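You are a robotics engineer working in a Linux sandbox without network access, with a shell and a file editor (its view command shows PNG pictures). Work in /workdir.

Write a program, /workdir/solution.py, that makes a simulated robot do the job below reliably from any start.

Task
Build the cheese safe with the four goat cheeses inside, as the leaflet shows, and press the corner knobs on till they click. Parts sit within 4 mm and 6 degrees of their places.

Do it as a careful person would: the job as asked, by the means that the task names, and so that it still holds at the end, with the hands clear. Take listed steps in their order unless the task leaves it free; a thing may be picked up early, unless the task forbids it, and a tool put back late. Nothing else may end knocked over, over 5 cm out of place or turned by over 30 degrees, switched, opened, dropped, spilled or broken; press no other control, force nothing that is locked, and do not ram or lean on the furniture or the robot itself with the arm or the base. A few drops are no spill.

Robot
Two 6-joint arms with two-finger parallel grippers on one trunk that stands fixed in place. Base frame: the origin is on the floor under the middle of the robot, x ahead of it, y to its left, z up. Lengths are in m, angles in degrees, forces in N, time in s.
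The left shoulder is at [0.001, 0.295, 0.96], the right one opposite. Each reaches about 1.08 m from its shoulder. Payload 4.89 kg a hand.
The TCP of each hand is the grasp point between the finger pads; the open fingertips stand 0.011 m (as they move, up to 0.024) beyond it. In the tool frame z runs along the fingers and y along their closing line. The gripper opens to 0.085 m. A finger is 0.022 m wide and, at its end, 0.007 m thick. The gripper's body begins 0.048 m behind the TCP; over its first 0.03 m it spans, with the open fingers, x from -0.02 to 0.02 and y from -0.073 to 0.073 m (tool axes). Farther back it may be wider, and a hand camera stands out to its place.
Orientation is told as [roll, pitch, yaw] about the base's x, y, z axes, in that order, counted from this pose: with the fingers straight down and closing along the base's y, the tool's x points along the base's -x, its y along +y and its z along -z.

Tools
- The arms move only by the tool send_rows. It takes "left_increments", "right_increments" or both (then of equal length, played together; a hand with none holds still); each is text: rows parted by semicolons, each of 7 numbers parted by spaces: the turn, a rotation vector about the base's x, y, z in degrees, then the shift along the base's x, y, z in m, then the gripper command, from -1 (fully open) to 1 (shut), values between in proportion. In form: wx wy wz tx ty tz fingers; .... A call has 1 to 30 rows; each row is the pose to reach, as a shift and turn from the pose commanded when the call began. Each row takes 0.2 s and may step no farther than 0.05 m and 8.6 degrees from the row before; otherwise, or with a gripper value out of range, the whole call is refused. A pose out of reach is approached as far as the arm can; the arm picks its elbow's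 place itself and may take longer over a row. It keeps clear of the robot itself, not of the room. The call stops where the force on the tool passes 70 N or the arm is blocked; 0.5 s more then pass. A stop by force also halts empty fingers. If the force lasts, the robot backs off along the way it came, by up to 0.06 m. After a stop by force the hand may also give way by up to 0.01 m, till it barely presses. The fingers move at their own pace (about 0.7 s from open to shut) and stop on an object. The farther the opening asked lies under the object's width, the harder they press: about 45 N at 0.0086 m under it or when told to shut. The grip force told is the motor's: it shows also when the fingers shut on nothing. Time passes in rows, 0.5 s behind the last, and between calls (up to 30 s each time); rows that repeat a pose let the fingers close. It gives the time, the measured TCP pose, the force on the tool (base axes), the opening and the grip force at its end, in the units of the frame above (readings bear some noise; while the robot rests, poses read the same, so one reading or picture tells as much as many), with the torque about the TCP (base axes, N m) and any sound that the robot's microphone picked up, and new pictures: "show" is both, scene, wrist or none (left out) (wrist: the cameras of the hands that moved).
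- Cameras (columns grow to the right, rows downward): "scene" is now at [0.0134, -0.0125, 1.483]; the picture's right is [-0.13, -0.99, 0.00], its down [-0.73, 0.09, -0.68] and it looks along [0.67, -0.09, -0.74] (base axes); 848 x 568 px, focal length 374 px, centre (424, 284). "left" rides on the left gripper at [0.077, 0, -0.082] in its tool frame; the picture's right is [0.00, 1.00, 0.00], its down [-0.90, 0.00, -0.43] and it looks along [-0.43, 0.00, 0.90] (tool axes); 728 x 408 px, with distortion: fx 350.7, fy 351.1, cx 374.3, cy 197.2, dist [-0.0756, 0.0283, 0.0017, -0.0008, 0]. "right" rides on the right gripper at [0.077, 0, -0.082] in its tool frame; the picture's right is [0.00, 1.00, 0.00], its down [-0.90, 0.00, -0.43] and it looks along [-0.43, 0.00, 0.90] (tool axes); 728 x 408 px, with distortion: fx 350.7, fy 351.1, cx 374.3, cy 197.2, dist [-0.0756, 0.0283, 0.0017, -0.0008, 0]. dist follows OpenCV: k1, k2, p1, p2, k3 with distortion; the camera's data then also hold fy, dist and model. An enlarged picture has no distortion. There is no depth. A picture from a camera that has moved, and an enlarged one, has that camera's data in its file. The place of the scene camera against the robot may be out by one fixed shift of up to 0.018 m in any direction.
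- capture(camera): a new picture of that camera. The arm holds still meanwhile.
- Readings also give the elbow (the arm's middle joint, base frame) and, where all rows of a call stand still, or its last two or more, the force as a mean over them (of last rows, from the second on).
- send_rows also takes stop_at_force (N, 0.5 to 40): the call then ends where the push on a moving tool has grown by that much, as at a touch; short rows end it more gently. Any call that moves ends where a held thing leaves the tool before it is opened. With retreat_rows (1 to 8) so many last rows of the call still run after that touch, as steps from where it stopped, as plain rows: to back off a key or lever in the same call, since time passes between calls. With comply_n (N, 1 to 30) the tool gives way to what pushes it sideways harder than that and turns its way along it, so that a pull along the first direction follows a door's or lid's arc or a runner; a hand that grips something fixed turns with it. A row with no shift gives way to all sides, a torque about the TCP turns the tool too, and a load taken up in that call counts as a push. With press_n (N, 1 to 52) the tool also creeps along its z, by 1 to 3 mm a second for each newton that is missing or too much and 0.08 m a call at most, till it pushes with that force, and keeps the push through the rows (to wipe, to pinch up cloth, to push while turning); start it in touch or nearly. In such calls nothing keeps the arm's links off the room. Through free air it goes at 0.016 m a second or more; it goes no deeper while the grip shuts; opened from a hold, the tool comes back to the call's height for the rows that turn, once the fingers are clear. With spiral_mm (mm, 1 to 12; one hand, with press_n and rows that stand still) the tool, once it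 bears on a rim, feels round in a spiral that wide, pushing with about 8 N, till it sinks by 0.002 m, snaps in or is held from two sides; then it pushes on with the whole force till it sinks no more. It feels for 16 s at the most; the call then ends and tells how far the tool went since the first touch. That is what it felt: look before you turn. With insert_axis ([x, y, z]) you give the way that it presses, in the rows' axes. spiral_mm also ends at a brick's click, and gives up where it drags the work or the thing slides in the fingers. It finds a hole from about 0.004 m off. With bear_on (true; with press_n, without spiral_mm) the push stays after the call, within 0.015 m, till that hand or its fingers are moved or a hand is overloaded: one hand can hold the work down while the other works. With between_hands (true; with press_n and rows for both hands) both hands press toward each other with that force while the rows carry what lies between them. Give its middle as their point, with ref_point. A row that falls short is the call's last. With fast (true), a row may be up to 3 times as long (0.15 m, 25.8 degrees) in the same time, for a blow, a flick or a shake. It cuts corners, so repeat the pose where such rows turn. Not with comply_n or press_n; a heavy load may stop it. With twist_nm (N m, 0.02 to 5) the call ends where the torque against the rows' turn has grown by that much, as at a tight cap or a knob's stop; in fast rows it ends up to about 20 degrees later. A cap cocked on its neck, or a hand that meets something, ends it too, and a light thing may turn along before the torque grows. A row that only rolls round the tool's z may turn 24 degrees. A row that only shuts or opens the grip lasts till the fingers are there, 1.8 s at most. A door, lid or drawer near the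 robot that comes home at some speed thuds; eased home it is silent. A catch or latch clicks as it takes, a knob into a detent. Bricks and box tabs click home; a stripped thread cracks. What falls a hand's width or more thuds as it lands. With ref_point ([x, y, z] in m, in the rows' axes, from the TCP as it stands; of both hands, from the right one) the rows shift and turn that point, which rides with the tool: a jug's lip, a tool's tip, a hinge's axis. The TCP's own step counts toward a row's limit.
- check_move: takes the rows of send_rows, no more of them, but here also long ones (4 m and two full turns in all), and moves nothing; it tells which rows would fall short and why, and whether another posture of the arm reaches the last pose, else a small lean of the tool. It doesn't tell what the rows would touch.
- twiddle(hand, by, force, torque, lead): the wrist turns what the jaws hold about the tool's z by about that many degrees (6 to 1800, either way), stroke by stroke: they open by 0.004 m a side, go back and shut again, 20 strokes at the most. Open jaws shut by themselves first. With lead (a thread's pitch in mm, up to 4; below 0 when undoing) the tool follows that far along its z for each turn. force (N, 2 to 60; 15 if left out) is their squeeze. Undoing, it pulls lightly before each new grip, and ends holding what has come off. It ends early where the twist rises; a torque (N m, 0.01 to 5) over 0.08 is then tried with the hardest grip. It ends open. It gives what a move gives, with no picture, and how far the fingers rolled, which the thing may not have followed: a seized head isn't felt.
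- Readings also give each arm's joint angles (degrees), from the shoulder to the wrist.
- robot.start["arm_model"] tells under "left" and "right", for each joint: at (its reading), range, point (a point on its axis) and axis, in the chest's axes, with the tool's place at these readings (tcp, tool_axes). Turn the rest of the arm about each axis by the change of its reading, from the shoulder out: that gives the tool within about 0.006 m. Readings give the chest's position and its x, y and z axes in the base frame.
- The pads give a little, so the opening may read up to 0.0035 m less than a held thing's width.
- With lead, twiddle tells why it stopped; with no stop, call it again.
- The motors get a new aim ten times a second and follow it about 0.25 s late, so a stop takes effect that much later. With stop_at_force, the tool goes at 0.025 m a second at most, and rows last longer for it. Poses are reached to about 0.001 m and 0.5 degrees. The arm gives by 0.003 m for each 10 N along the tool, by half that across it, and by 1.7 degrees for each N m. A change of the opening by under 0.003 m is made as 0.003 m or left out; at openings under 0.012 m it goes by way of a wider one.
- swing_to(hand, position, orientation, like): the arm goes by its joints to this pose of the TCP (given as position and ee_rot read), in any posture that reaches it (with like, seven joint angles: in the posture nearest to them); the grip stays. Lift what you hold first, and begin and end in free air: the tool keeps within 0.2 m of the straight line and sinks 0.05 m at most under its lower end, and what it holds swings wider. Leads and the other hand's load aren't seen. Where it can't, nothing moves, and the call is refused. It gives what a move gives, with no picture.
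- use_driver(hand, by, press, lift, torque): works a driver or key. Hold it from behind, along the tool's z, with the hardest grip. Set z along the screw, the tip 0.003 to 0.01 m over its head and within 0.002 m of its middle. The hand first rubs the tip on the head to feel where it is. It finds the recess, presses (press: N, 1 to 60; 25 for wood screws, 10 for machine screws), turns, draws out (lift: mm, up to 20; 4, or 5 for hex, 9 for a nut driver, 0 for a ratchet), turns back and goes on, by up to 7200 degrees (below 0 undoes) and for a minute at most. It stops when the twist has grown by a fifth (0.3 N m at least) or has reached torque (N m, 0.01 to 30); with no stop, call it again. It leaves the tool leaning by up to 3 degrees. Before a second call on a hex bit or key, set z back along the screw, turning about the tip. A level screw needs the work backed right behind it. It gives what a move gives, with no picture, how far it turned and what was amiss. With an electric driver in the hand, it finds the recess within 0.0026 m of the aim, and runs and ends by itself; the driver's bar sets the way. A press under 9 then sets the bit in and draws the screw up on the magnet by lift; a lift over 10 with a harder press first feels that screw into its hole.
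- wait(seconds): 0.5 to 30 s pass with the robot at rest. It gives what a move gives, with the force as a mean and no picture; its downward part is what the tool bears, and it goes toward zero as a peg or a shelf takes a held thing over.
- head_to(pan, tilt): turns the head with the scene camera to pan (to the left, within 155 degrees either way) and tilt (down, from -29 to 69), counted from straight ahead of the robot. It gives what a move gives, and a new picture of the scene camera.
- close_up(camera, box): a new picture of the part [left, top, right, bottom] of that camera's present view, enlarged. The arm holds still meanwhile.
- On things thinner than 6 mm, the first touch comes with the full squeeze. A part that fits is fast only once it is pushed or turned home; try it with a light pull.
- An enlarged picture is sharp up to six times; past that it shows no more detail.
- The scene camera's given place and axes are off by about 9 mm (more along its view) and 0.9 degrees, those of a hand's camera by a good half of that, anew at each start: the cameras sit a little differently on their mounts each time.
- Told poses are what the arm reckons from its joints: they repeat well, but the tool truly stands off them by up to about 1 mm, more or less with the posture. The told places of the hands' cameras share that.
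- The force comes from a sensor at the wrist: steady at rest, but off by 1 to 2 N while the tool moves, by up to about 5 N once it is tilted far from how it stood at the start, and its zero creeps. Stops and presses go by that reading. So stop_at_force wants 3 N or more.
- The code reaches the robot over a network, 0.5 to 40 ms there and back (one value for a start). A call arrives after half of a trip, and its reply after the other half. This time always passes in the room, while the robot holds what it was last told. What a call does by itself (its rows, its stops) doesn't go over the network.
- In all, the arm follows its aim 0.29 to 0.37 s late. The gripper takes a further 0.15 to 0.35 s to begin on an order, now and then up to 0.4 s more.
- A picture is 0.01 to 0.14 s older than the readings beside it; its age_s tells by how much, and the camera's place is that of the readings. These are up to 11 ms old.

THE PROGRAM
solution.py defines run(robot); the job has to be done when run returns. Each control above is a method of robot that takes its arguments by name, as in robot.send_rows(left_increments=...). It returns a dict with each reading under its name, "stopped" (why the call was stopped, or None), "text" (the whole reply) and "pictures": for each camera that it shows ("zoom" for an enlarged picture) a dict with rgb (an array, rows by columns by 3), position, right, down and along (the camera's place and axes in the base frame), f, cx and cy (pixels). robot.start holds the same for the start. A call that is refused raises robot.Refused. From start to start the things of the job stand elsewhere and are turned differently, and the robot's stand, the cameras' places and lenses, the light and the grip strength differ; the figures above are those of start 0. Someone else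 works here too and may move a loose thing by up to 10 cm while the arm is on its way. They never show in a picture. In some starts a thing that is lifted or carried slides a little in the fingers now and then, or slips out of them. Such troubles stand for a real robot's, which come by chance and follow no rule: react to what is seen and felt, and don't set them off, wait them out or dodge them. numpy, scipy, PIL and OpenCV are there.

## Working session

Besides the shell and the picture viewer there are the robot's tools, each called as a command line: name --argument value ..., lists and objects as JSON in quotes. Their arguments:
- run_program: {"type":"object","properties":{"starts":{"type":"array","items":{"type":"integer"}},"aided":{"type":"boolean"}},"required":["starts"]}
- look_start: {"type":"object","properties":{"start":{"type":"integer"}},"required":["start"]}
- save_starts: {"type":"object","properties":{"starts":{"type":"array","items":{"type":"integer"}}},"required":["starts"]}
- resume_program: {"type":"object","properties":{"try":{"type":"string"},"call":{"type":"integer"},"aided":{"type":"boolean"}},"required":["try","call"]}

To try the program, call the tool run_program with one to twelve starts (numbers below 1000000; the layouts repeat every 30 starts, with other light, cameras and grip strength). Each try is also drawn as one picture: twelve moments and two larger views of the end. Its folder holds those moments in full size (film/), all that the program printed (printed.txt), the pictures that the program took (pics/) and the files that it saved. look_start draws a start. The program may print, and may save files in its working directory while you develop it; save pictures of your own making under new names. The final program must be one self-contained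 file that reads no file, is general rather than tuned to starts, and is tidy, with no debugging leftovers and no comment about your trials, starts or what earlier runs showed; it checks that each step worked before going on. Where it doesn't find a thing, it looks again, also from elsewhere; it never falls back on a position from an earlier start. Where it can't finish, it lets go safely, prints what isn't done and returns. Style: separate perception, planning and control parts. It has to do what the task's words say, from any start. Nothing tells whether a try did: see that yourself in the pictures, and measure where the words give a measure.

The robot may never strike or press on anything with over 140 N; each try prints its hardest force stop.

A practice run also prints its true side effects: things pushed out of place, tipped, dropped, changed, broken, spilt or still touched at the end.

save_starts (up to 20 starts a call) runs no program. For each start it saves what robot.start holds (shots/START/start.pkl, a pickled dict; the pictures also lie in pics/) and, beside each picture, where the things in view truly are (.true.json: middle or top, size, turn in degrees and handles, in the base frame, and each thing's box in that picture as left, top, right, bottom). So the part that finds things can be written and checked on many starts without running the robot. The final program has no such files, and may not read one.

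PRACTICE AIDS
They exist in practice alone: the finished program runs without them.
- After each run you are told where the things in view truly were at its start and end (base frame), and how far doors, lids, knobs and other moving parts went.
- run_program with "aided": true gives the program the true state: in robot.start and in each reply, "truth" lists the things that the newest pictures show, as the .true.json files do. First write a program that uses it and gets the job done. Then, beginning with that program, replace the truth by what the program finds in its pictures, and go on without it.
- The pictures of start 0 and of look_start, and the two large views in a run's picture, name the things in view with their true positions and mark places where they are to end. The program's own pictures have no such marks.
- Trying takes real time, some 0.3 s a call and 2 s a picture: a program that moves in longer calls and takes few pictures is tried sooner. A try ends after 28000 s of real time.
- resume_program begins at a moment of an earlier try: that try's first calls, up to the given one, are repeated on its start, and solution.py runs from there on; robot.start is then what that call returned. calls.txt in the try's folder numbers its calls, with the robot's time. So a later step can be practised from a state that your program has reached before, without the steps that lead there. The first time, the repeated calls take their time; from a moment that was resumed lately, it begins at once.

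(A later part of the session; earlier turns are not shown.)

View /workdir/view/a.png

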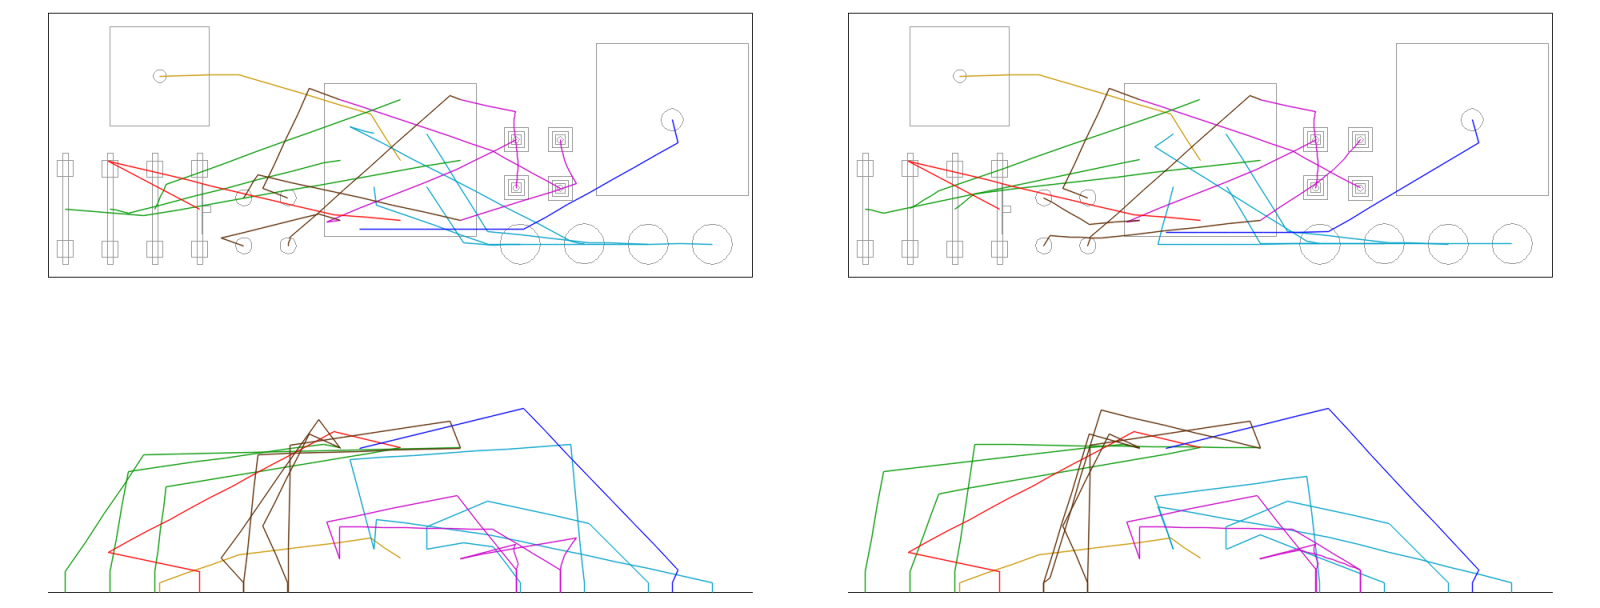

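```bash
cd /workdir && ls && wc -l src/*.py && cat src/00_head.py src/10_geom.py src/20_kit.py
```

```text
dev
pics
runs
shots
solution.py
src
start0
view
   21 src/00_head.py
  193 src/10_geom.py
  204 src/20_kit.py
  327 src/30_view.py
  169 src/35_find.py
  205 src/38_world.py
  353 src/40_plan.py
  120 src/50_arm.py
  316 src/60_build.py
 1908 total
"""Builds the cheese safe of the leaflet with the right arm.

The program has four parts: geometry (the shapes of the kit and of the hand), perception (finding
and measuring things in pictures), planning (grasps and collision-free paths) and control (moving
the arm and carrying out the leaflet's steps). Lengths are in metres, angles in degrees, forces in
newtons; a pose is a 4 x 4 matrix in the base frame unless its name says otherwise.
"""

import copy
import functools
import itertools
import re
from dataclasses import dataclass

import cv2
import numpy as np
from scipy import ndimage
from scipy.optimize import linear_sum_assignment
from scipy.spatial import ConvexHull
from scipy.spatial.transform import Rotation

# ======================================================================================
# Geometry
# ======================================================================================

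X, Y, Z = np.eye(3)


def unit(vector):
    return vector / np.maximum(np.linalg.norm(vector, axis=-1, keepdims=True), 1e-12)


def frame(rotation, position):
    result = np.eye(4)
    result[:3, :3] = rotation
    result[:3, 3] = position
    return result


def shift(vector):
    return frame(np.eye(3), vector)


def turn(rotation_vector):
    return frame(Rotation.from_rotvec(rotation_vector, degrees=True).as_matrix(), (0, 0, 0))


def inverse(pose):
    return frame(pose[:3, :3].T, -pose[:3, :3].T @ pose[:3, 3])


def apply(pose, points):
    return np.asarray(points) @ pose[:3, :3].T + pose[:3, 3]


def difference(start, end):
    """The turn and the shift, both about the base's axes, that lead from one pose to another."""
    rotation = Rotation.from_matrix(end[:3, :3] @ start[:3, :3].T)
    return rotation.as_rotvec(degrees=True), end[:3, 3] - start[:3, 3]


def displaced(pose, rotation_vector, vector):
    return frame(turn(rotation_vector)[:3, :3] @ pose[:3, :3], pose[:3, 3] + vector)


def yaw_of(pose):
    return np.degrees(np.arctan2(pose[1, 0], pose[0, 0]))


def levelled(pose):
    return shift(pose[:3, 3]) @ turn(yaw_of(pose) * Z)


def distance(first, second):
    return np.linalg.norm(first[:3, 3] - second[:3, 3])


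def angle_between(first, second):
    return np.degrees(np.arccos(np.clip(unit(first) @ unit(second), -1, 1)))


class Solid:
    """The convex hull of some points."""

    def __init__(self, points):
        hull = ConvexHull(points)
        self.corners = hull.points[hull.vertices]
        self.triangles = hull.points[hull.simplices]
        self.planes = np.unique(hull.equations.round(7), axis=0)
        self.centre = self.corners.mean(axis=0)
        self.radius = np.linalg.norm(self.corners - self.centre, axis=1).max()
        normals = hull.equations[:, :3]
        self.edges = np.array([
            [*hull.points[np.delete(hull.simplices[face], corner)], normals[face], normals[other]]
            for face in range(len(normals)) for corner, other in enumerate(hull.neighbors[face])
            if other > face and normals[face] @ normals[other] < 0.9999])

    def gap(self, points):
        """How far points lie outside (a lower bound; negative inside)."""
        return (points @ self.planes[:, :3].T + self.planes[:, 3]).max(axis=-1)

    def hides(self, points, eye, inset):
        """Whether the solid, shrunk by inset, stands between each point and the eye."""
        height = points @ self.planes[:, :3].T + self.planes[:, 3] + inset
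        rate = (eye - points) @ self.planes[:, :3].T
        crossing = -height / np.where(np.abs(rate) < 1e-12, 1e-12, rate)
        enter = np.where(rate < 0, crossing, 0).max(axis=1).clip(0)
        return enter < np.where(rate >= 0, crossing, 1).min(axis=1).clip(max=1)


def box(xs, ys, zs):
    return Solid(list(itertools.product(xs, ys, zs)))


def block(half_x, half_y, bottom, top):
    return box((-half_x, half_x), (-half_y, half_y), (bottom, top))


def circle(radius, height, centre=(0, 0), sides=32):
    angles = np.arange(sides) * 2 * np.pi / sides
    return np.c_[centre[0] + radius * np.cos(angles), centre[1] + radius * np.sin(angles),
                 np.full(sides, height)]


def square(half, height, centre=(0, 0)):
    return np.array([[centre[0] + a * half, centre[1] + b * half, height]
                     for a, b in ((1, 1), (-1, 1), (-1, -1), (1, -1))])


def turned_solid(*profile, sides=32):
    """A convex solid of revolution from (radius, height) pairs."""
    return Solid(np.vstack([circle(radius, height, sides=sides) for radius, height in profile]))


def peg(radius, bottom, top):
    return turned_solid((radius, bottom), (radius, top), sides=16)


class Shape:
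    """A union of solids, with marks (closed lines) on faces that look up."""

    PIECE = 0.002

    def __init__(self, solids, marks=()):
        self.solids = solids
        self.marks = marks
        self.corners = np.vstack([solid.corners for solid in solids])
        self.centre = (self.corners.min(axis=0) + self.corners.max(axis=0)) / 2
        self.radius = np.linalg.norm(self.corners - self.centre, axis=1).max()

    def gap(self, points):
        return np.min([solid.gap(points) for solid in self.solids], axis=0)

    def moved(self, pose):
        return Shape([Solid(apply(pose, solid.corners)) for solid in self.solids],
                     [apply(pose, mark) for mark in self.marks])

    def __add__(self, other):
        return Shape([*self.solids, *other.solids], [*self.marks, *other.marks])

    def skin(self):
        """Points all over the surface, corners first; the larger a solid, the wider apart."""
        points = []
        for solid in self.solids:
            pitch = np.clip(solid.radius / 3, 0.006, 0.014)
            shares = np.linspace(0, 1, int(4 * solid.radius / pitch) + 2)
            weights = np.array([[a, b, 1 - a - b] for a in shares for b in shares if a + b < 1.0001])
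            cloud = np.vstack([solid.corners, (weights @ solid.triangles).reshape(-1, 3)])
            first = np.unique(np.round(cloud / pitch), axis=0, return_index=True)[1]
            points.append(cloud[np.union1d(first, np.arange(len(solid.corners)))])
        return np.vstack(points)

    def _cut(self, edges):
        pieces = []
        for start, end, first, second in edges:
            count = int(np.ceil(np.linalg.norm(end - start) / self.PIECE))
            knots = np.linspace(start, end, count + 1)
            pieces += [[a, b, first, second] for a, b in zip(knots, knots[1:])]
        return np.array(pieces).reshape(-1, 4, 3)

    def pieces(self):
        """Short pieces of the union's edges and marks: two ends and two face normals each."""
        pieces = self._cut(np.vstack([solid.edges for solid in self.solids]))
        middle, first, second = pieces[:, :2].mean(axis=1), pieces[:, 2], pieces[:, 3]
        beside = [self.gap(middle + 1e-4 * unit(way)) < 0
                  for way in (first - 0.5 * second, second - 0.5 * first, first + second)]
        real = (beside[0] == beside[1]) & ~beside[2]
        lines = [[a, b, Z, Z] for mark in self.marks for a, b in zip(mark, np.roll(mark, 1, axis=0))]
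        return np.vstack([pieces[real], self._cut(lines)])

    def sharp(self):
        cosine = np.einsum("ij,ij->i", self.pieces[:, 2], self.pieces[:, 3])
        return (cosine < 0.8) | (cosine > 0.99999)

    def outline(self, eye):
        """The ends of the pieces that show as lines from the eye, given in the shape's frame."""
        facing = np.einsum("ij,ikj->ik", eye - self.pieces[:, 0], self.pieces[:, 2:]) > 0
        shown = (facing[:, 0] != facing[:, 1]) | (facing[:, 0] & self.sharp)
        return self.pieces[shown, 0], self.pieces[shown, 1]

    def hides(self, points, eye, inset):
        hidden = np.zeros(len(points), bool)
        sight = unit(points - eye)
        for solid in self.solids:
            toward = solid.centre - eye
            near = (toward @ toward - (sight @ toward) ** 2 < (solid.radius - inset) ** 2) & ~hidden
            if near.any():
                hidden[near] = solid.hides(points[near], eye, inset)
        return hidden


@dataclass(frozen=True)
class Hold:
    """How the fingers take a part. Heights count from the part's underside."""

    height: float   # middle of the stretch that the pads close on
    depth: float    # how far the fingertips reach past that
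    lowest: float   # no fingertip goes lower
    width: float    # the part's width between the pads
    opening: float  # the opening to come and go with
    step: float     # degrees between the directions in which the fingers may close
    leans: tuple    # how far the fingers may lean about that line, toward the camera's side and from it
    squeeze: float = None  # the grip force for a soft part; others get the full grip


@dataclass(frozen=True, eq=False)
class Kind:
    """A sort of part. Its frame lies in the middle of its underside, with z up."""

    name: str
    shape: Shape         # as the cameras see it
    body: Shape          # a simpler form, to keep clear of
    contrasts: tuple     # (upright solid, height, tone): how a section stands out from around it
    symmetry: float      # it is the same after this turn; 0 if it is round
    slots: tuple = ()    # its places in the safe, in the floor's frame
    hold: Hold = None
    lookalike: float = 0  # it looks much the same after this turn
    echoes: tuple = ()   # and after these shifts
    stand: Shape = None  # what props it up on the board
    travel: float = 0    # the way from where it can first touch the safe to its place
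    force: float = 4     # the push with which it is put in
    press: float = 18    # the push that takes it home where it sticks
    aside: float = 0     # how far off its place it is held for the camera to see past it

    @property
    def half_width(self):
        return np.abs(self.body.corners[:, :2]).max()

    @property
    def height(self):
        return self.body.corners[:, 2].max()


LIGHTER, BROWNER = (0.12, 0, 0), (-0.3, 0.25, -0.25)
YELLOWER, GREYER = (0, 0.1, 0), (0, -0.1, 0)
GREENER, REDDER = (0, 0, 0.15), (0, 0, -0.5)

CORNERS = ((-1, -1), (1, -1), (1, 1), (-1, 1))
POST_PITCH = 0.075
FLOOR_TOP, SLATE_TOP, RACK_TOP, WALL_TOP, ROOF_TOP, PIN_TOP = 0.03, 0.0305, 0.0415, 0.147, 0.157, 0.168


def on_each_side(offset):
    """A place at the front of the safe, and the same at its right, back and left."""
    return tuple(turn(angle * Z) @ shift(offset) for angle in (0, 90, 180, 270))


def in_each_corner(pitch, height):
    return tuple(shift((a * pitch, b * pitch, height)) for a, b in CORNERS)


def describe_floor():
    plate, slate = block(0.095, 0.095, 0, FLOOR_TOP), block(0.063, 0.063, FLOOR_TOP, SLATE_TOP)
    holes = [square(0.0061, FLOOR_TOP, (a * POST_PITCH, b * POST_PITCH)) for a, b in CORNERS]
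    return Kind("floor", Shape([plate], [square(0.063, SLATE_TOP), *holes]), Shape([plate]),
                ((plate, FLOOR_TOP, YELLOWER), (slate, SLATE_TOP, GREYER)), symmetry=90)


def describe_rack():
    slats = [box((-0.062, 0.062), (y - 0.0055, y + 0.0055), (0.007, 0.011))
             for y in np.linspace(-0.0565, 0.0565, 8)]
    handle = [turned_solid((0.006, 0.011), (0.006, 0.05)),
              turned_solid((0.006, 0.05), (0.008, 0.057), (0.008, 0.0666), (0.004, 0.069))]
    grate = block(0.062, 0.062, 0, 0.011)
    return Kind("rack", Shape(slats + handle), Shape([grate, peg(0.008, 0.011, 0.069)]),
                ((grate, 0.011, YELLOWER),), symmetry=180, lookalike=90, slots=(shift(SLATE_TOP * Z),),
                echoes=(0.016 * Y, -0.016 * Y),
                hold=Hold(0.062, 0.012, 0.02, 0.016, 0.04, 15, (-30, 30)))


def describe_cheese():
    wheel = turned_solid((0.0232, 0), (0.025, 0.005), (0.025, 0.017), (0.0235, 0.0213), (0.0231, 0.0218),
                         (0.0225, 0.022))
    return Kind("cheese", Shape([wheel]), Shape([peg(0.025, 0, 0.022)]), ((wheel, 0.018, LIGHTER),),
                symmetry=0, slots=in_each_corner(0.033, RACK_TOP), force=3,
                hold=Hold(0.012, 0.008, 0.004, 0.0496, 0.062, 15, (-45, 45), squeeze=6))


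def describe_post():
    """The grooves face +x and +y."""
    span = (0.019, 0.136)
    column = [box((-0.01, 0.005), (-0.01, 0.005), span), box((0.005, 0.01), (-0.01, -0.004), span),
              box((-0.01, -0.004), (0.005, 0.01), span), box((0.004, 0.01), (0.004, 0.01), span)]
    tenon = Solid(np.vstack([square(0.0045, 0), square(0.006, 0.003), square(0.006, 0.019)]))
    pin = turned_solid((0.004, 0.136), (0.004, 0.154), (0.00225, 0.157))
    shaft, socket = block(0.01, 0.01, *span), block(0.015, 0.015, 0, 0.016)
    return Kind("post", Shape([*column, tenon, pin]), Shape([shaft, tenon, peg(0.004, 0.136, 0.157)]),
                ((socket, 0.004, BROWNER), (socket, 0.014, BROWNER),
                 (shaft, 0.03, LIGHTER), (shaft, 0.08, YELLOWER), (shaft, 0.134, LIGHTER)),
                symmetry=360, lookalike=90, slots=on_each_side((-POST_PITCH, -POST_PITCH, 0.011)),
                hold=Hold(0.122, 0.013, 0.03, 0.02, 0.036, 90, (-30, 30)),
                stand=Shape([socket]), travel=0.019, force=8)


def describe_panel(name, tone, slots, symmetry, trim=()):
    """The panel runs along x, and -y is its outer side."""
    rails = [block(0.056, 0.0035, 0, 0.012), block(0.056, 0.0035, 0.105, 0.117)]
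    stiles = [Solid([[side * x, face * (0.0035 - bevel), z] for face in (-1, 1)
                     for z, bevel in ((0, 0.0015), (0.003, 0), (0.114, 0), (0.117, 0.0015))
                     for x in (0.056, 0.0693 - bevel)]) for side in (-1, 1)]
    clips = [box((x - 0.01, x + 0.01), (-0.01, 0.01), (0, 0.013)) for x in (-0.05, 0.05)]
    joints = [np.array([(x, -0.003, 0.117), (x, 0.003, 0.117)]) for x in (-0.056, 0.056)]
    sheet = block(0.0693, 0.0035, 0, 0.117)
    return Kind(name, Shape([*rails, *stiles, *trim], joints), Shape([sheet, *trim]),
                ((sheet, 0.007, tone), (sheet, 0.112, tone), *((stile, 0.06, tone) for stile in stiles)),
                symmetry, slots, lookalike=180,
                echoes=tuple(step * 0.0045 * X for step in (-3, -2, -1, 1, 2, 3)),
                hold=Hold(0.111, 0.012, 0.03, 0.007, 0.026, 180, (-25, 25)), stand=Shape(clips),
                travel=WALL_TOP - FLOOR_TOP, force=8)


def describe_roof():
    plate = block(0.095, 0.095, 0, 0.01)
    handle = [turned_solid((0.009, 0.01), (0.009, 0.02)),
              turned_solid((0.009, 0.02), (0.014, 0.024), (0.014, 0.036), (0.009, 0.04))]
    holes = [circle(0.0046, 0.01, (a * POST_PITCH, b * POST_PITCH), 16) for a, b in CORNERS]
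    return Kind("roof", Shape([plate, *handle], [circle(0.015, 0.01), *holes]),
                Shape([plate, peg(0.014, 0.01, 0.04)]),
                ((plate, 0.01, YELLOWER), (handle[1], 0.032, BROWNER)), symmetry=90,
                slots=(shift(WALL_TOP * Z),), hold=Hold(0.03, 0.01, 0.014, 0.028, 0.05, 5, (-60, -30)),
                travel=PIN_TOP - WALL_TOP, force=12, aside=0.1)


def describe_knob():
    dome = [(0.00985 * np.cos(angle), 0.012 + 0.011 * np.sin(angle))
            for angle in np.radians((0, 18, 36, 54, 72, 85))]
    cap = turned_solid((0.00985, 0), *dome)
    return Kind("knob", Shape([cap]), Shape([peg(0.01, 0, 0.023)]), ((cap, 0.011, BROWNER),),
                symmetry=0, slots=in_each_corner(POST_PITCH, ROOF_TOP),
                hold=Hold(0.008, 0.005, 0.003, 0.0197, 0.038, 15, (-25, 25)),
                travel=PIN_TOP - ROOF_TOP, force=12, press=30)


LABEL = box((-0.031, 0.031), (-0.0038, -0.003), (0.106, 0.116))
CATCH = box((-0.004, 0.004), (-0.0135, -0.003), (0.002, 0.01))
WALLS = on_each_side((0, -POST_PITCH, FLOOR_TOP))

FLOOR = describe_floor()
RACK = describe_rack()
CHEESE = describe_cheese()
POST = describe_post()
PANEL = describe_panel("gauze panel", GREENER, WALLS[1:], 180)
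FRONT = describe_panel("front panel", REDDER, WALLS[:1], 360, (LABEL, CATCH))
ROOF = describe_roof()
KNOB = describe_knob()
LEAFLET_STEPS = (RACK, CHEESE, POST, PANEL, FRONT, ROOF, KNOB)

DOWN = turn(180 * Y)
CAMERA_PLACE = np.array([0.077, 0, -0.082])
FULL_OPENING = 0.085
FINGER_HALF_WIDTH = 0.011


def fingertip(opening):
    """How far the fingertips stand beyond the tool's centre; they move on an arc."""
    return np.sqrt(0.0575 ** 2 - (opening / 2 - 0.0055) ** 2) - 0.033


def open_pads():
    """The pads of the open fingers as the hand's camera sees them: rubber and backing, with round ends."""
    tip, radius = 0.0103, 0.005
    side = [(FINGER_HALF_WIDTH, tip - 0.0375),
            *((FINGER_HALF_WIDTH - radius * (1 - np.cos(angle)), tip - radius * (1 - np.sin(angle)))
              for angle in np.radians((0, 30, 60, 90)))]
    return Shape([Solid([(a * x, b * (FULL_OPENING / 2 + y), z) for a in (-1, 1) for x, z in side for y in layer])
                  for b in (-1, 1) for layer in ((0, 0.0012), (0.0014, 0.0064))])


@functools.lru_cache(maxsize=None)
def fingers(opening):
    """The two fingers in the tool's frame: pad, finger and links of each."""
    tip, inner = fingertip(opening), opening / 2
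    pad = [(FINGER_HALF_WIDTH, inner + y, tip + z) for y in (0, 0.007) for z in (0, -0.0375)]
    finger = [(x, inner + y, tip + z) for x, y, z in (
        (0.008, 0.007, -0.008), (0.008, 0.013, -0.016), (0.0135, 0.001, -0.039), (0.0135, 0.013, -0.039),
        (0.0135, 0.031, -0.047), (0.0135, 0.031, -0.058), (0.0135, 0.001, -0.058))]
    links = [(0.02, y, z) for y, z in ((inner + 0.003, tip - 0.04), (inner + 0.013, tip - 0.042),
                                       (inner + 0.013, tip - 0.05), (0.021, -0.08), (0.006, -0.08),
                                       (0.006, -0.072))]
    return Shape([Solid([(a * x, side * y, z) for a in (-1, 1) for x, y, z in piece])
                  for side in (-1, 1) for piece in (pad, finger, links)])


@functools.lru_cache(maxsize=None)
def hand(opening):
    """The whole hand in the tool's frame: fingers, their outer links, palm, body and camera."""
    tip, inner, spread = fingertip(opening), opening / 2, opening / FULL_OPENING
    knuckle_y, knuckle_z = 0.064 + 0.009 * np.sqrt(spread), -0.064 - 0.024 * spread
    link = ((inner + 0.031, tip - 0.047), (knuckle_y, knuckle_z + 0.004), (knuckle_y, knuckle_z - 0.006),
            (0.03, -0.092), (0.02, -0.06))
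    links = [Solid([(x, side * y, z) for x in (-0.022, 0.022) for y, z in link]) for side in (-1, 1)]
    camera = apply(shift(CAMERA_PLACE) @ turn(-25.4 * Y), block(0.022, 0.026, -0.032, 0.004).corners)
    return fingers(opening) + Shape([*links, block(0.022, 0.04, -0.08, -0.048), peg(0.04, -0.15, -0.075),
                                     Solid(camera)])
```

```bash
cd /workdir && cat src/60_build.py
```

```text
class Builder:
    """Carries out the leaflet's steps, and checks each."""

    PARKED = shift((0.45, 0.35, 1.1)) @ DOWN
    # Places along the board, with the camera's heading and lean, from which it is overlooked.
    STATIONS = ((0.03, 30, 10), (0.4, 45, 20), (0.28, 60, 10), (0.12, 135, 0), (-0.15, 165, 0), (-0.31, 105, 0),
                (-0.3, 45, 10))
    MORE_STATIONS = ((-0.1, 20, 10), (0.2, 10, 10), (0, 90, 0), (-0.4, 90, 0))
    SEARCH_ORDER = (ROOF, RACK, CHEESE, FRONT, PANEL, POST, KNOB)
    # For each new look at a part that hasn't gone in: where around its place it is tried.
    PROBES = (((0, 0),), ((0, 0), (1.5, 0), (-1.5, 0), (0, 1.5), (0, -1.5)),
              ((0, 0), (1.7, 1.7), (-1.7, -1.7), (1.7, -1.7), (-1.7, 1.7), (3, 0), (-3, 0), (0, 3), (0, -3)),
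              ((0, 0),))
    PATIENCE = 8  # mishaps with one kind of part

    def __init__(self, robot):
        self.robot = robot
        self.arm = Arm(robot, "right")
        self.kinematics = Kinematics(robot.start, "right")
        self.world = self.planner = None
        self.job = None  # the job whose part is between the fingers

    def build(self):
        Arm(self.robot, "left").move(self.PARKED)
        self.survey()
        for kind in LEAFLET_STEPS:
            self.fill(kind)
        self.review(KNOB)
        self.fill(KNOB)

    def unfinished(self):
        """The parts that aren't in their places, in words."""
        counts = [(kind, len(self.world.free_slots(kind) if self.world else kind.slots)) for kind in LEAFLET_STEPS]
        return ", ".join(f"{count} x {kind.name}" for kind, count in counts if count)

    def fill(self, kind):
        """Puts in all the parts of one kind."""
        mishaps = 0
        while self.world.free_slots(kind):
            note("checkpoint", self)
            try:
                self.pick(kind)
                self.place(self.job)
            except Mishap as mishap:
                mishaps += 1
                self.let_go()
                if mishaps > self.PATIENCE:
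                    raise
                print(f"Trying again: {mishap}.")
                note("mishap", str(mishap))
                self.review(kind)

    # ---- Looking ----

    def find_work(self):
        """The board, roughly, from the head's camera."""
        for direction in (None, (0, 45), (-30, 45), (30, 45)):
            reply = (self.robot.capture(camera="scene") if direction is None
                     else self.robot.head_to(pan=direction[0], tilt=direction[1]))
            view = View(reply["pictures"]["scene"])
            floor = find_floor(view)
            if floor is not None:
                return find_board([view], floor)
        raise Mishap("the safe's floor wasn't found")

    def travel(self, goal, opening, obstacles):
        route = self.planner.route(self.arm.aim, goal, hand(max(opening, self.arm.opening)).skin, obstacles)
        if route is None:
            raise Mishap("there is no free way for the hand")
        self.arm.opening = opening
        self.arm.move(*route.rows)

    def overlook(self, along, heading, lean):
        """A view of the board at this place along it, from above whatever is missing and may stand there."""
        board, obstacles = self.world.board, self.planner.obstacles(extra=self.world.unknown())
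        goal = self.planner.viewpoint(apply(board.pose, along * X), yaw_of(board.pose) + heading, lean, obstacles)
        if goal is None:
            raise Mishap("the board can't be overlooked")
        self.travel(goal, FULL_OPENING, obstacles)
        return self.arm.look()

    def calibrate(self, views):
        """Measures the safe's floor, and by it the true place of the hand's camera."""
        for view in views:
            floor = find_floor(view)
            if floor is not None:
                fit = calibrate(FLOOR.shape, floor, views)
                self.arm.mount = views[0].mount
                note("mount", self.arm.mount, fit)
                if fit.convincing:
                    return levelled(fit.pose)
        raise Mishap("the safe's floor couldn't be measured from near by")

    def survey(self):
        """Finds the board, the safe's floor and all the parts."""
        self.world = world = World(self.find_work())
        self.planner = Planner(self.kinematics, world)
        views = [self.overlook(*station) for station in self.STATIONS]
        world.set_board(find_board(views, self.calibrate(views)))
        for station in (*self.MORE_STATIONS, None):
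            for kind in self.SEARCH_ORDER:
                if kind in (ROOF, POST):
                    world.align(views)
                world.search(kind, views)
            if world.read_label(views) and not world.unknown() or station is None:
                break
            views.append(self.overlook(*station))
        note("surveyed", world)

    def look_for(self, kind):
        """Finds the missing parts of a kind, from the nearest stations first."""
        world = self.world
        along = apply(inverse(world.board.pose), self.arm.pose[:3, 3])[0]
        stations = sorted(self.STATIONS + self.MORE_STATIONS, key=lambda station: abs(station[0] - along))
        views = []
        for count, station in enumerate(stations, 1):
            views.append(self.overlook(*station))
            world.align(views[-1:])
            if count % 2 == 0 or count == len(stations):
                world.search(kind, views, world.levels(kind), 2 if count < len(stations) else 1)
            if not world.missing(kind) and (kind is not FRONT or world.read_label(views)):
                return
        raise Mishap(f"a {kind.name} isn't to be found")

    def review(self, kind):
        """Looks from above at where the safe stands, and at which parts of this kind are in it."""
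        for heading in (60, 120, 15):
            along = apply(inverse(self.world.board.pose), self.world.floor[:3, 3])[0]
            views = [self.overlook(along, heading, 0)]
            fit = self.world.measure_safe(views)
            if fit.convincing:
                self.world.take_stock(kind, fit.pose, views)
                return
        raise Mishap("the safe isn't to be found")

    # ---- Taking a part ----

    def pick(self, kind):
        """Closes the fingers on a loose part of this kind, and makes it the job in hand."""
        arm, world = self.arm, self.world
        for _ in range(8):
            if world.missing(kind):
                self.look_for(kind)
            job = self.planner.choose(kind, arm.aim)
            if job is None:
                raise Mishap(f"no {kind.name} can be reached")
            expected = job.part.pose
            self.travel(backed_off(expected @ job.grip, stand_off(kind)), kind.hold.opening, self.planner.obstacles())
            views = [arm.look()]
            fit = world.measure_loose(job.part, views)
            note("loose", kind.name, fit, expected)
            as_planned = distance(expected, fit.pose) < 0.006 and abs(yaw_of(inverse(expected) @ fit.pose)) < 8
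            if not world.notice_moves(views, job.part) and fit.convincing and as_planned:
                if self.grasp(job):
                    self.job = job
                    return
                self.release(kind, backed_off(fit.pose @ job.grip, stand_off(kind)))
                fit = world.measure_loose(job.part, [arm.look()])
                note("loose", kind.name, fit, expected)
        raise Mishap(f"no {kind.name} could be taken")

    def grasp(self, job):
        """Goes down round the part and closes the fingers; tells whether they hold it."""
        arm, kind = self.arm, job.kind
        grasp = job.part.pose @ job.grip
        if not arm.play(backed_off(grasp, stand_off(kind) - 0.02), grasp, stop_at_force=4):
            return False
        if not arm.grip(kind):
            return False
        rotation, vector = difference(np.eye(4), inverse(grasp) @ arm.pose)
        job.grip = job.grip @ displaced(np.eye(4), rotation * Y, vector * (X + Z))
        return True

    def release(self, kind, goal=None):
        """Opens the fingers and draws the hand back along them."""
        arm = self.arm
        arm.opening, self.job = kind.hold.opening, None
        arm.move(arm.aim, *steps(arm.aim, backed_off(arm.aim, stand_off(kind)) if goal is None else goal, 0.025))

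    def let_go(self):
        """Frees the hand; a part that it still holds is set down where it came from."""
        arm, job = self.arm, self.job
        if job is None:
            return
        if not arm.holds(job.kind):
            self.job = None
            self.world.lose(job.part)
            arm.set_opening(job.kind.hold.opening)
            return
        back = job.part.pose @ job.grip
        try:
            self.carry(job, raised(back, self.planner.lift(job.part)))
            self.lower(job, back, self.planner.lift(job.part) - HOVER, self.PROBES[1])
        except Mishap:
            arm.push_down(at_height(arm.aim, back), 3)
            self.world.lose(job.part)
        self.release(job.kind)

    # ---- Putting it in ----

    def place(self, job):
        """Carries the part in hand to its slot, puts it in, and checks that it sits there."""
        arm, world, kind = self.arm, self.world, job.kind
        self.carry(job, job.hover(world.floor))
        arm.clicks, finish = 0, self.click_on if kind is KNOB else self.press_home
        for probes in self.PROBES:
            seated = self.line_up(job)
            if self.lower(job, seated, kind.travel, probes if kind.travel else probes[:1]) and finish(job, seated):
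                break
            arm.move(*steps(arm.aim, raised(seated, entry_height(kind)), 0.01), job.hover(world.floor))
        else:
            raise Mishap(f"the {kind.name} doesn't go in")
        world.lose(job.part)
        world.built.append((kind, job.slot))
        self.release(kind)
        views = [arm.look()]
        fit = world.measure_safe(views)
        world.take_stock(kind, fit.pose if fit.convincing else world.floor, views)
        if (kind, job.slot) not in world.built:
            raise Mishap(f"the {kind.name} didn't stay in its place")

    def carry(self, job, goal):
        """Lifts the part clear of what it stands in, and takes it to the goal."""
        arm = self.arm
        for _ in range(3):
            stands_at = arm.aim @ inverse(job.grip)
            lifted = raised(arm.aim, self.planner.lift(Part(job.kind, stands_at)))
            route = self.planner.carry_route(job, lifted, goal)
            if route is None:
                raise Mishap(f"there is no free way for the {job.kind.name}")
            if arm.play(*steps(arm.aim, lifted, 0.008), lifted, *route.rows, goal):
                return
            self.check_grip(job, arm.look())
        raise Mishap(f"the arm was {arm.readings['stopped']}")

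    def check_grip(self, job, view):
        """Makes sure that the part is still in the hand, and measures how it sits there."""
        if not self.arm.holds(job.kind):
            raise Mishap(f"the {job.kind.name} has slipped out of the fingers")
        tool = self.arm.pose
        fit = measure_held(job.kind, job.grip, tool, [view], self.world.bodies(job.part))
        note("held", job, fit, tool, self.world)
        if fit.convincing:
            job.grip = inverse(fit.pose) @ tool

    def line_up(self, job):
        """Holds the part over its place by what the camera shows of both. Returns the tool's pose at the seat."""
        arm, world = self.arm, self.world
        for _ in range(4):
            view = arm.look()
            self.check_grip(job, view)
            safe = world.measure_safe([view], job.part, [(job.kind.body, arm.pose @ inverse(job.grip))])
            note("safe", safe, job, arm.pose)
            if not safe.convincing:
                raise Mishap("the safe isn't where it was")
            hover = job.hover(safe.pose)
            rotation, vector = difference(arm.pose, hover)
            if np.linalg.norm(vector) < 0.005 and np.linalg.norm(rotation) < 2:
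                break
            self.carry(job, hover)
        return safe.pose @ job.seat @ job.grip

    def lower(self, job, seated, travel, probes):
        """Lowers the part at each probe (mm aside) in turn; tells whether it got past the rim of its place."""
        arm, kind = self.arm, job.kind
        if np.linalg.norm((arm.aim - seated)[:2, 3]) > 0.01:
            arm.move(at_height(seated, arm.aim))
        for probe in probes:
            gap = arm.push_down(shift(self.world.floor[:3, :2] @ probe / 1000) @ seated, kind.force)
            note("gap", kind.name, probe, gap)
            if not arm.holds(kind):
                raise Mishap(f"the {kind.name} has slipped out of the fingers")
            if gap < max(travel - 0.004, 0.0025):
                return True
            arm.move(raised(arm.aim, 0.006))
        return False

    def press_home(self, job, seated):
        """Presses the part on where it stands proud, and tells whether it is at its seat."""
        arm, kind = self.arm, job.kind
        gap = arm.pose[2, 3] - seated[2, 3]
        if kind.travel and gap > 0.0015:
            gap = arm.push_down(at_height(arm.aim, seated), kind.press)
            note("pressed", kind.name, gap)
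        return gap < 0.0025

    def click_on(self, job, seated):
        """Presses a knob on till it clicks: in the fingers, and if it slides there, with their shut tips."""
        arm, seat = self.arm, self.world.floor @ job.seat
        if not arm.clicks:
            arm.push_down(at_height(arm.aim, seated), KNOB.press)
        if arm.clicks:
            return True
        self.check_grip(job, arm.look())
        if distance(arm.pose @ inverse(job.grip), seat) > 0.006:
            return False
        on_top = backed_off(frame(arm.aim[:3, :3], apply(seat, KNOB.height * Z)), fingertip(0.0))
        self.world.lose(job.part)
        self.release(KNOB, raised(on_top, HOVER))
        arm.set_opening(0.0)
        gap = arm.push_down(on_top, KNOB.press + 8)
        note("pressed from above", gap, arm.clicks)
        if not arm.clicks and gap > 0.002:
            arm.move(backed_off(arm.aim, 0.03))
            raise Mishap("the knob doesn't click")
        return True


def run(robot):
    builder = Builder(robot)
    try:
        builder.build()
    except Mishap as mishap:
        print(f"Stopped because {mishap}. Not in place: {builder.unfinished() or 'nothing that is known of'}.")
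    else:
        print("The cheese safe is built.")
```

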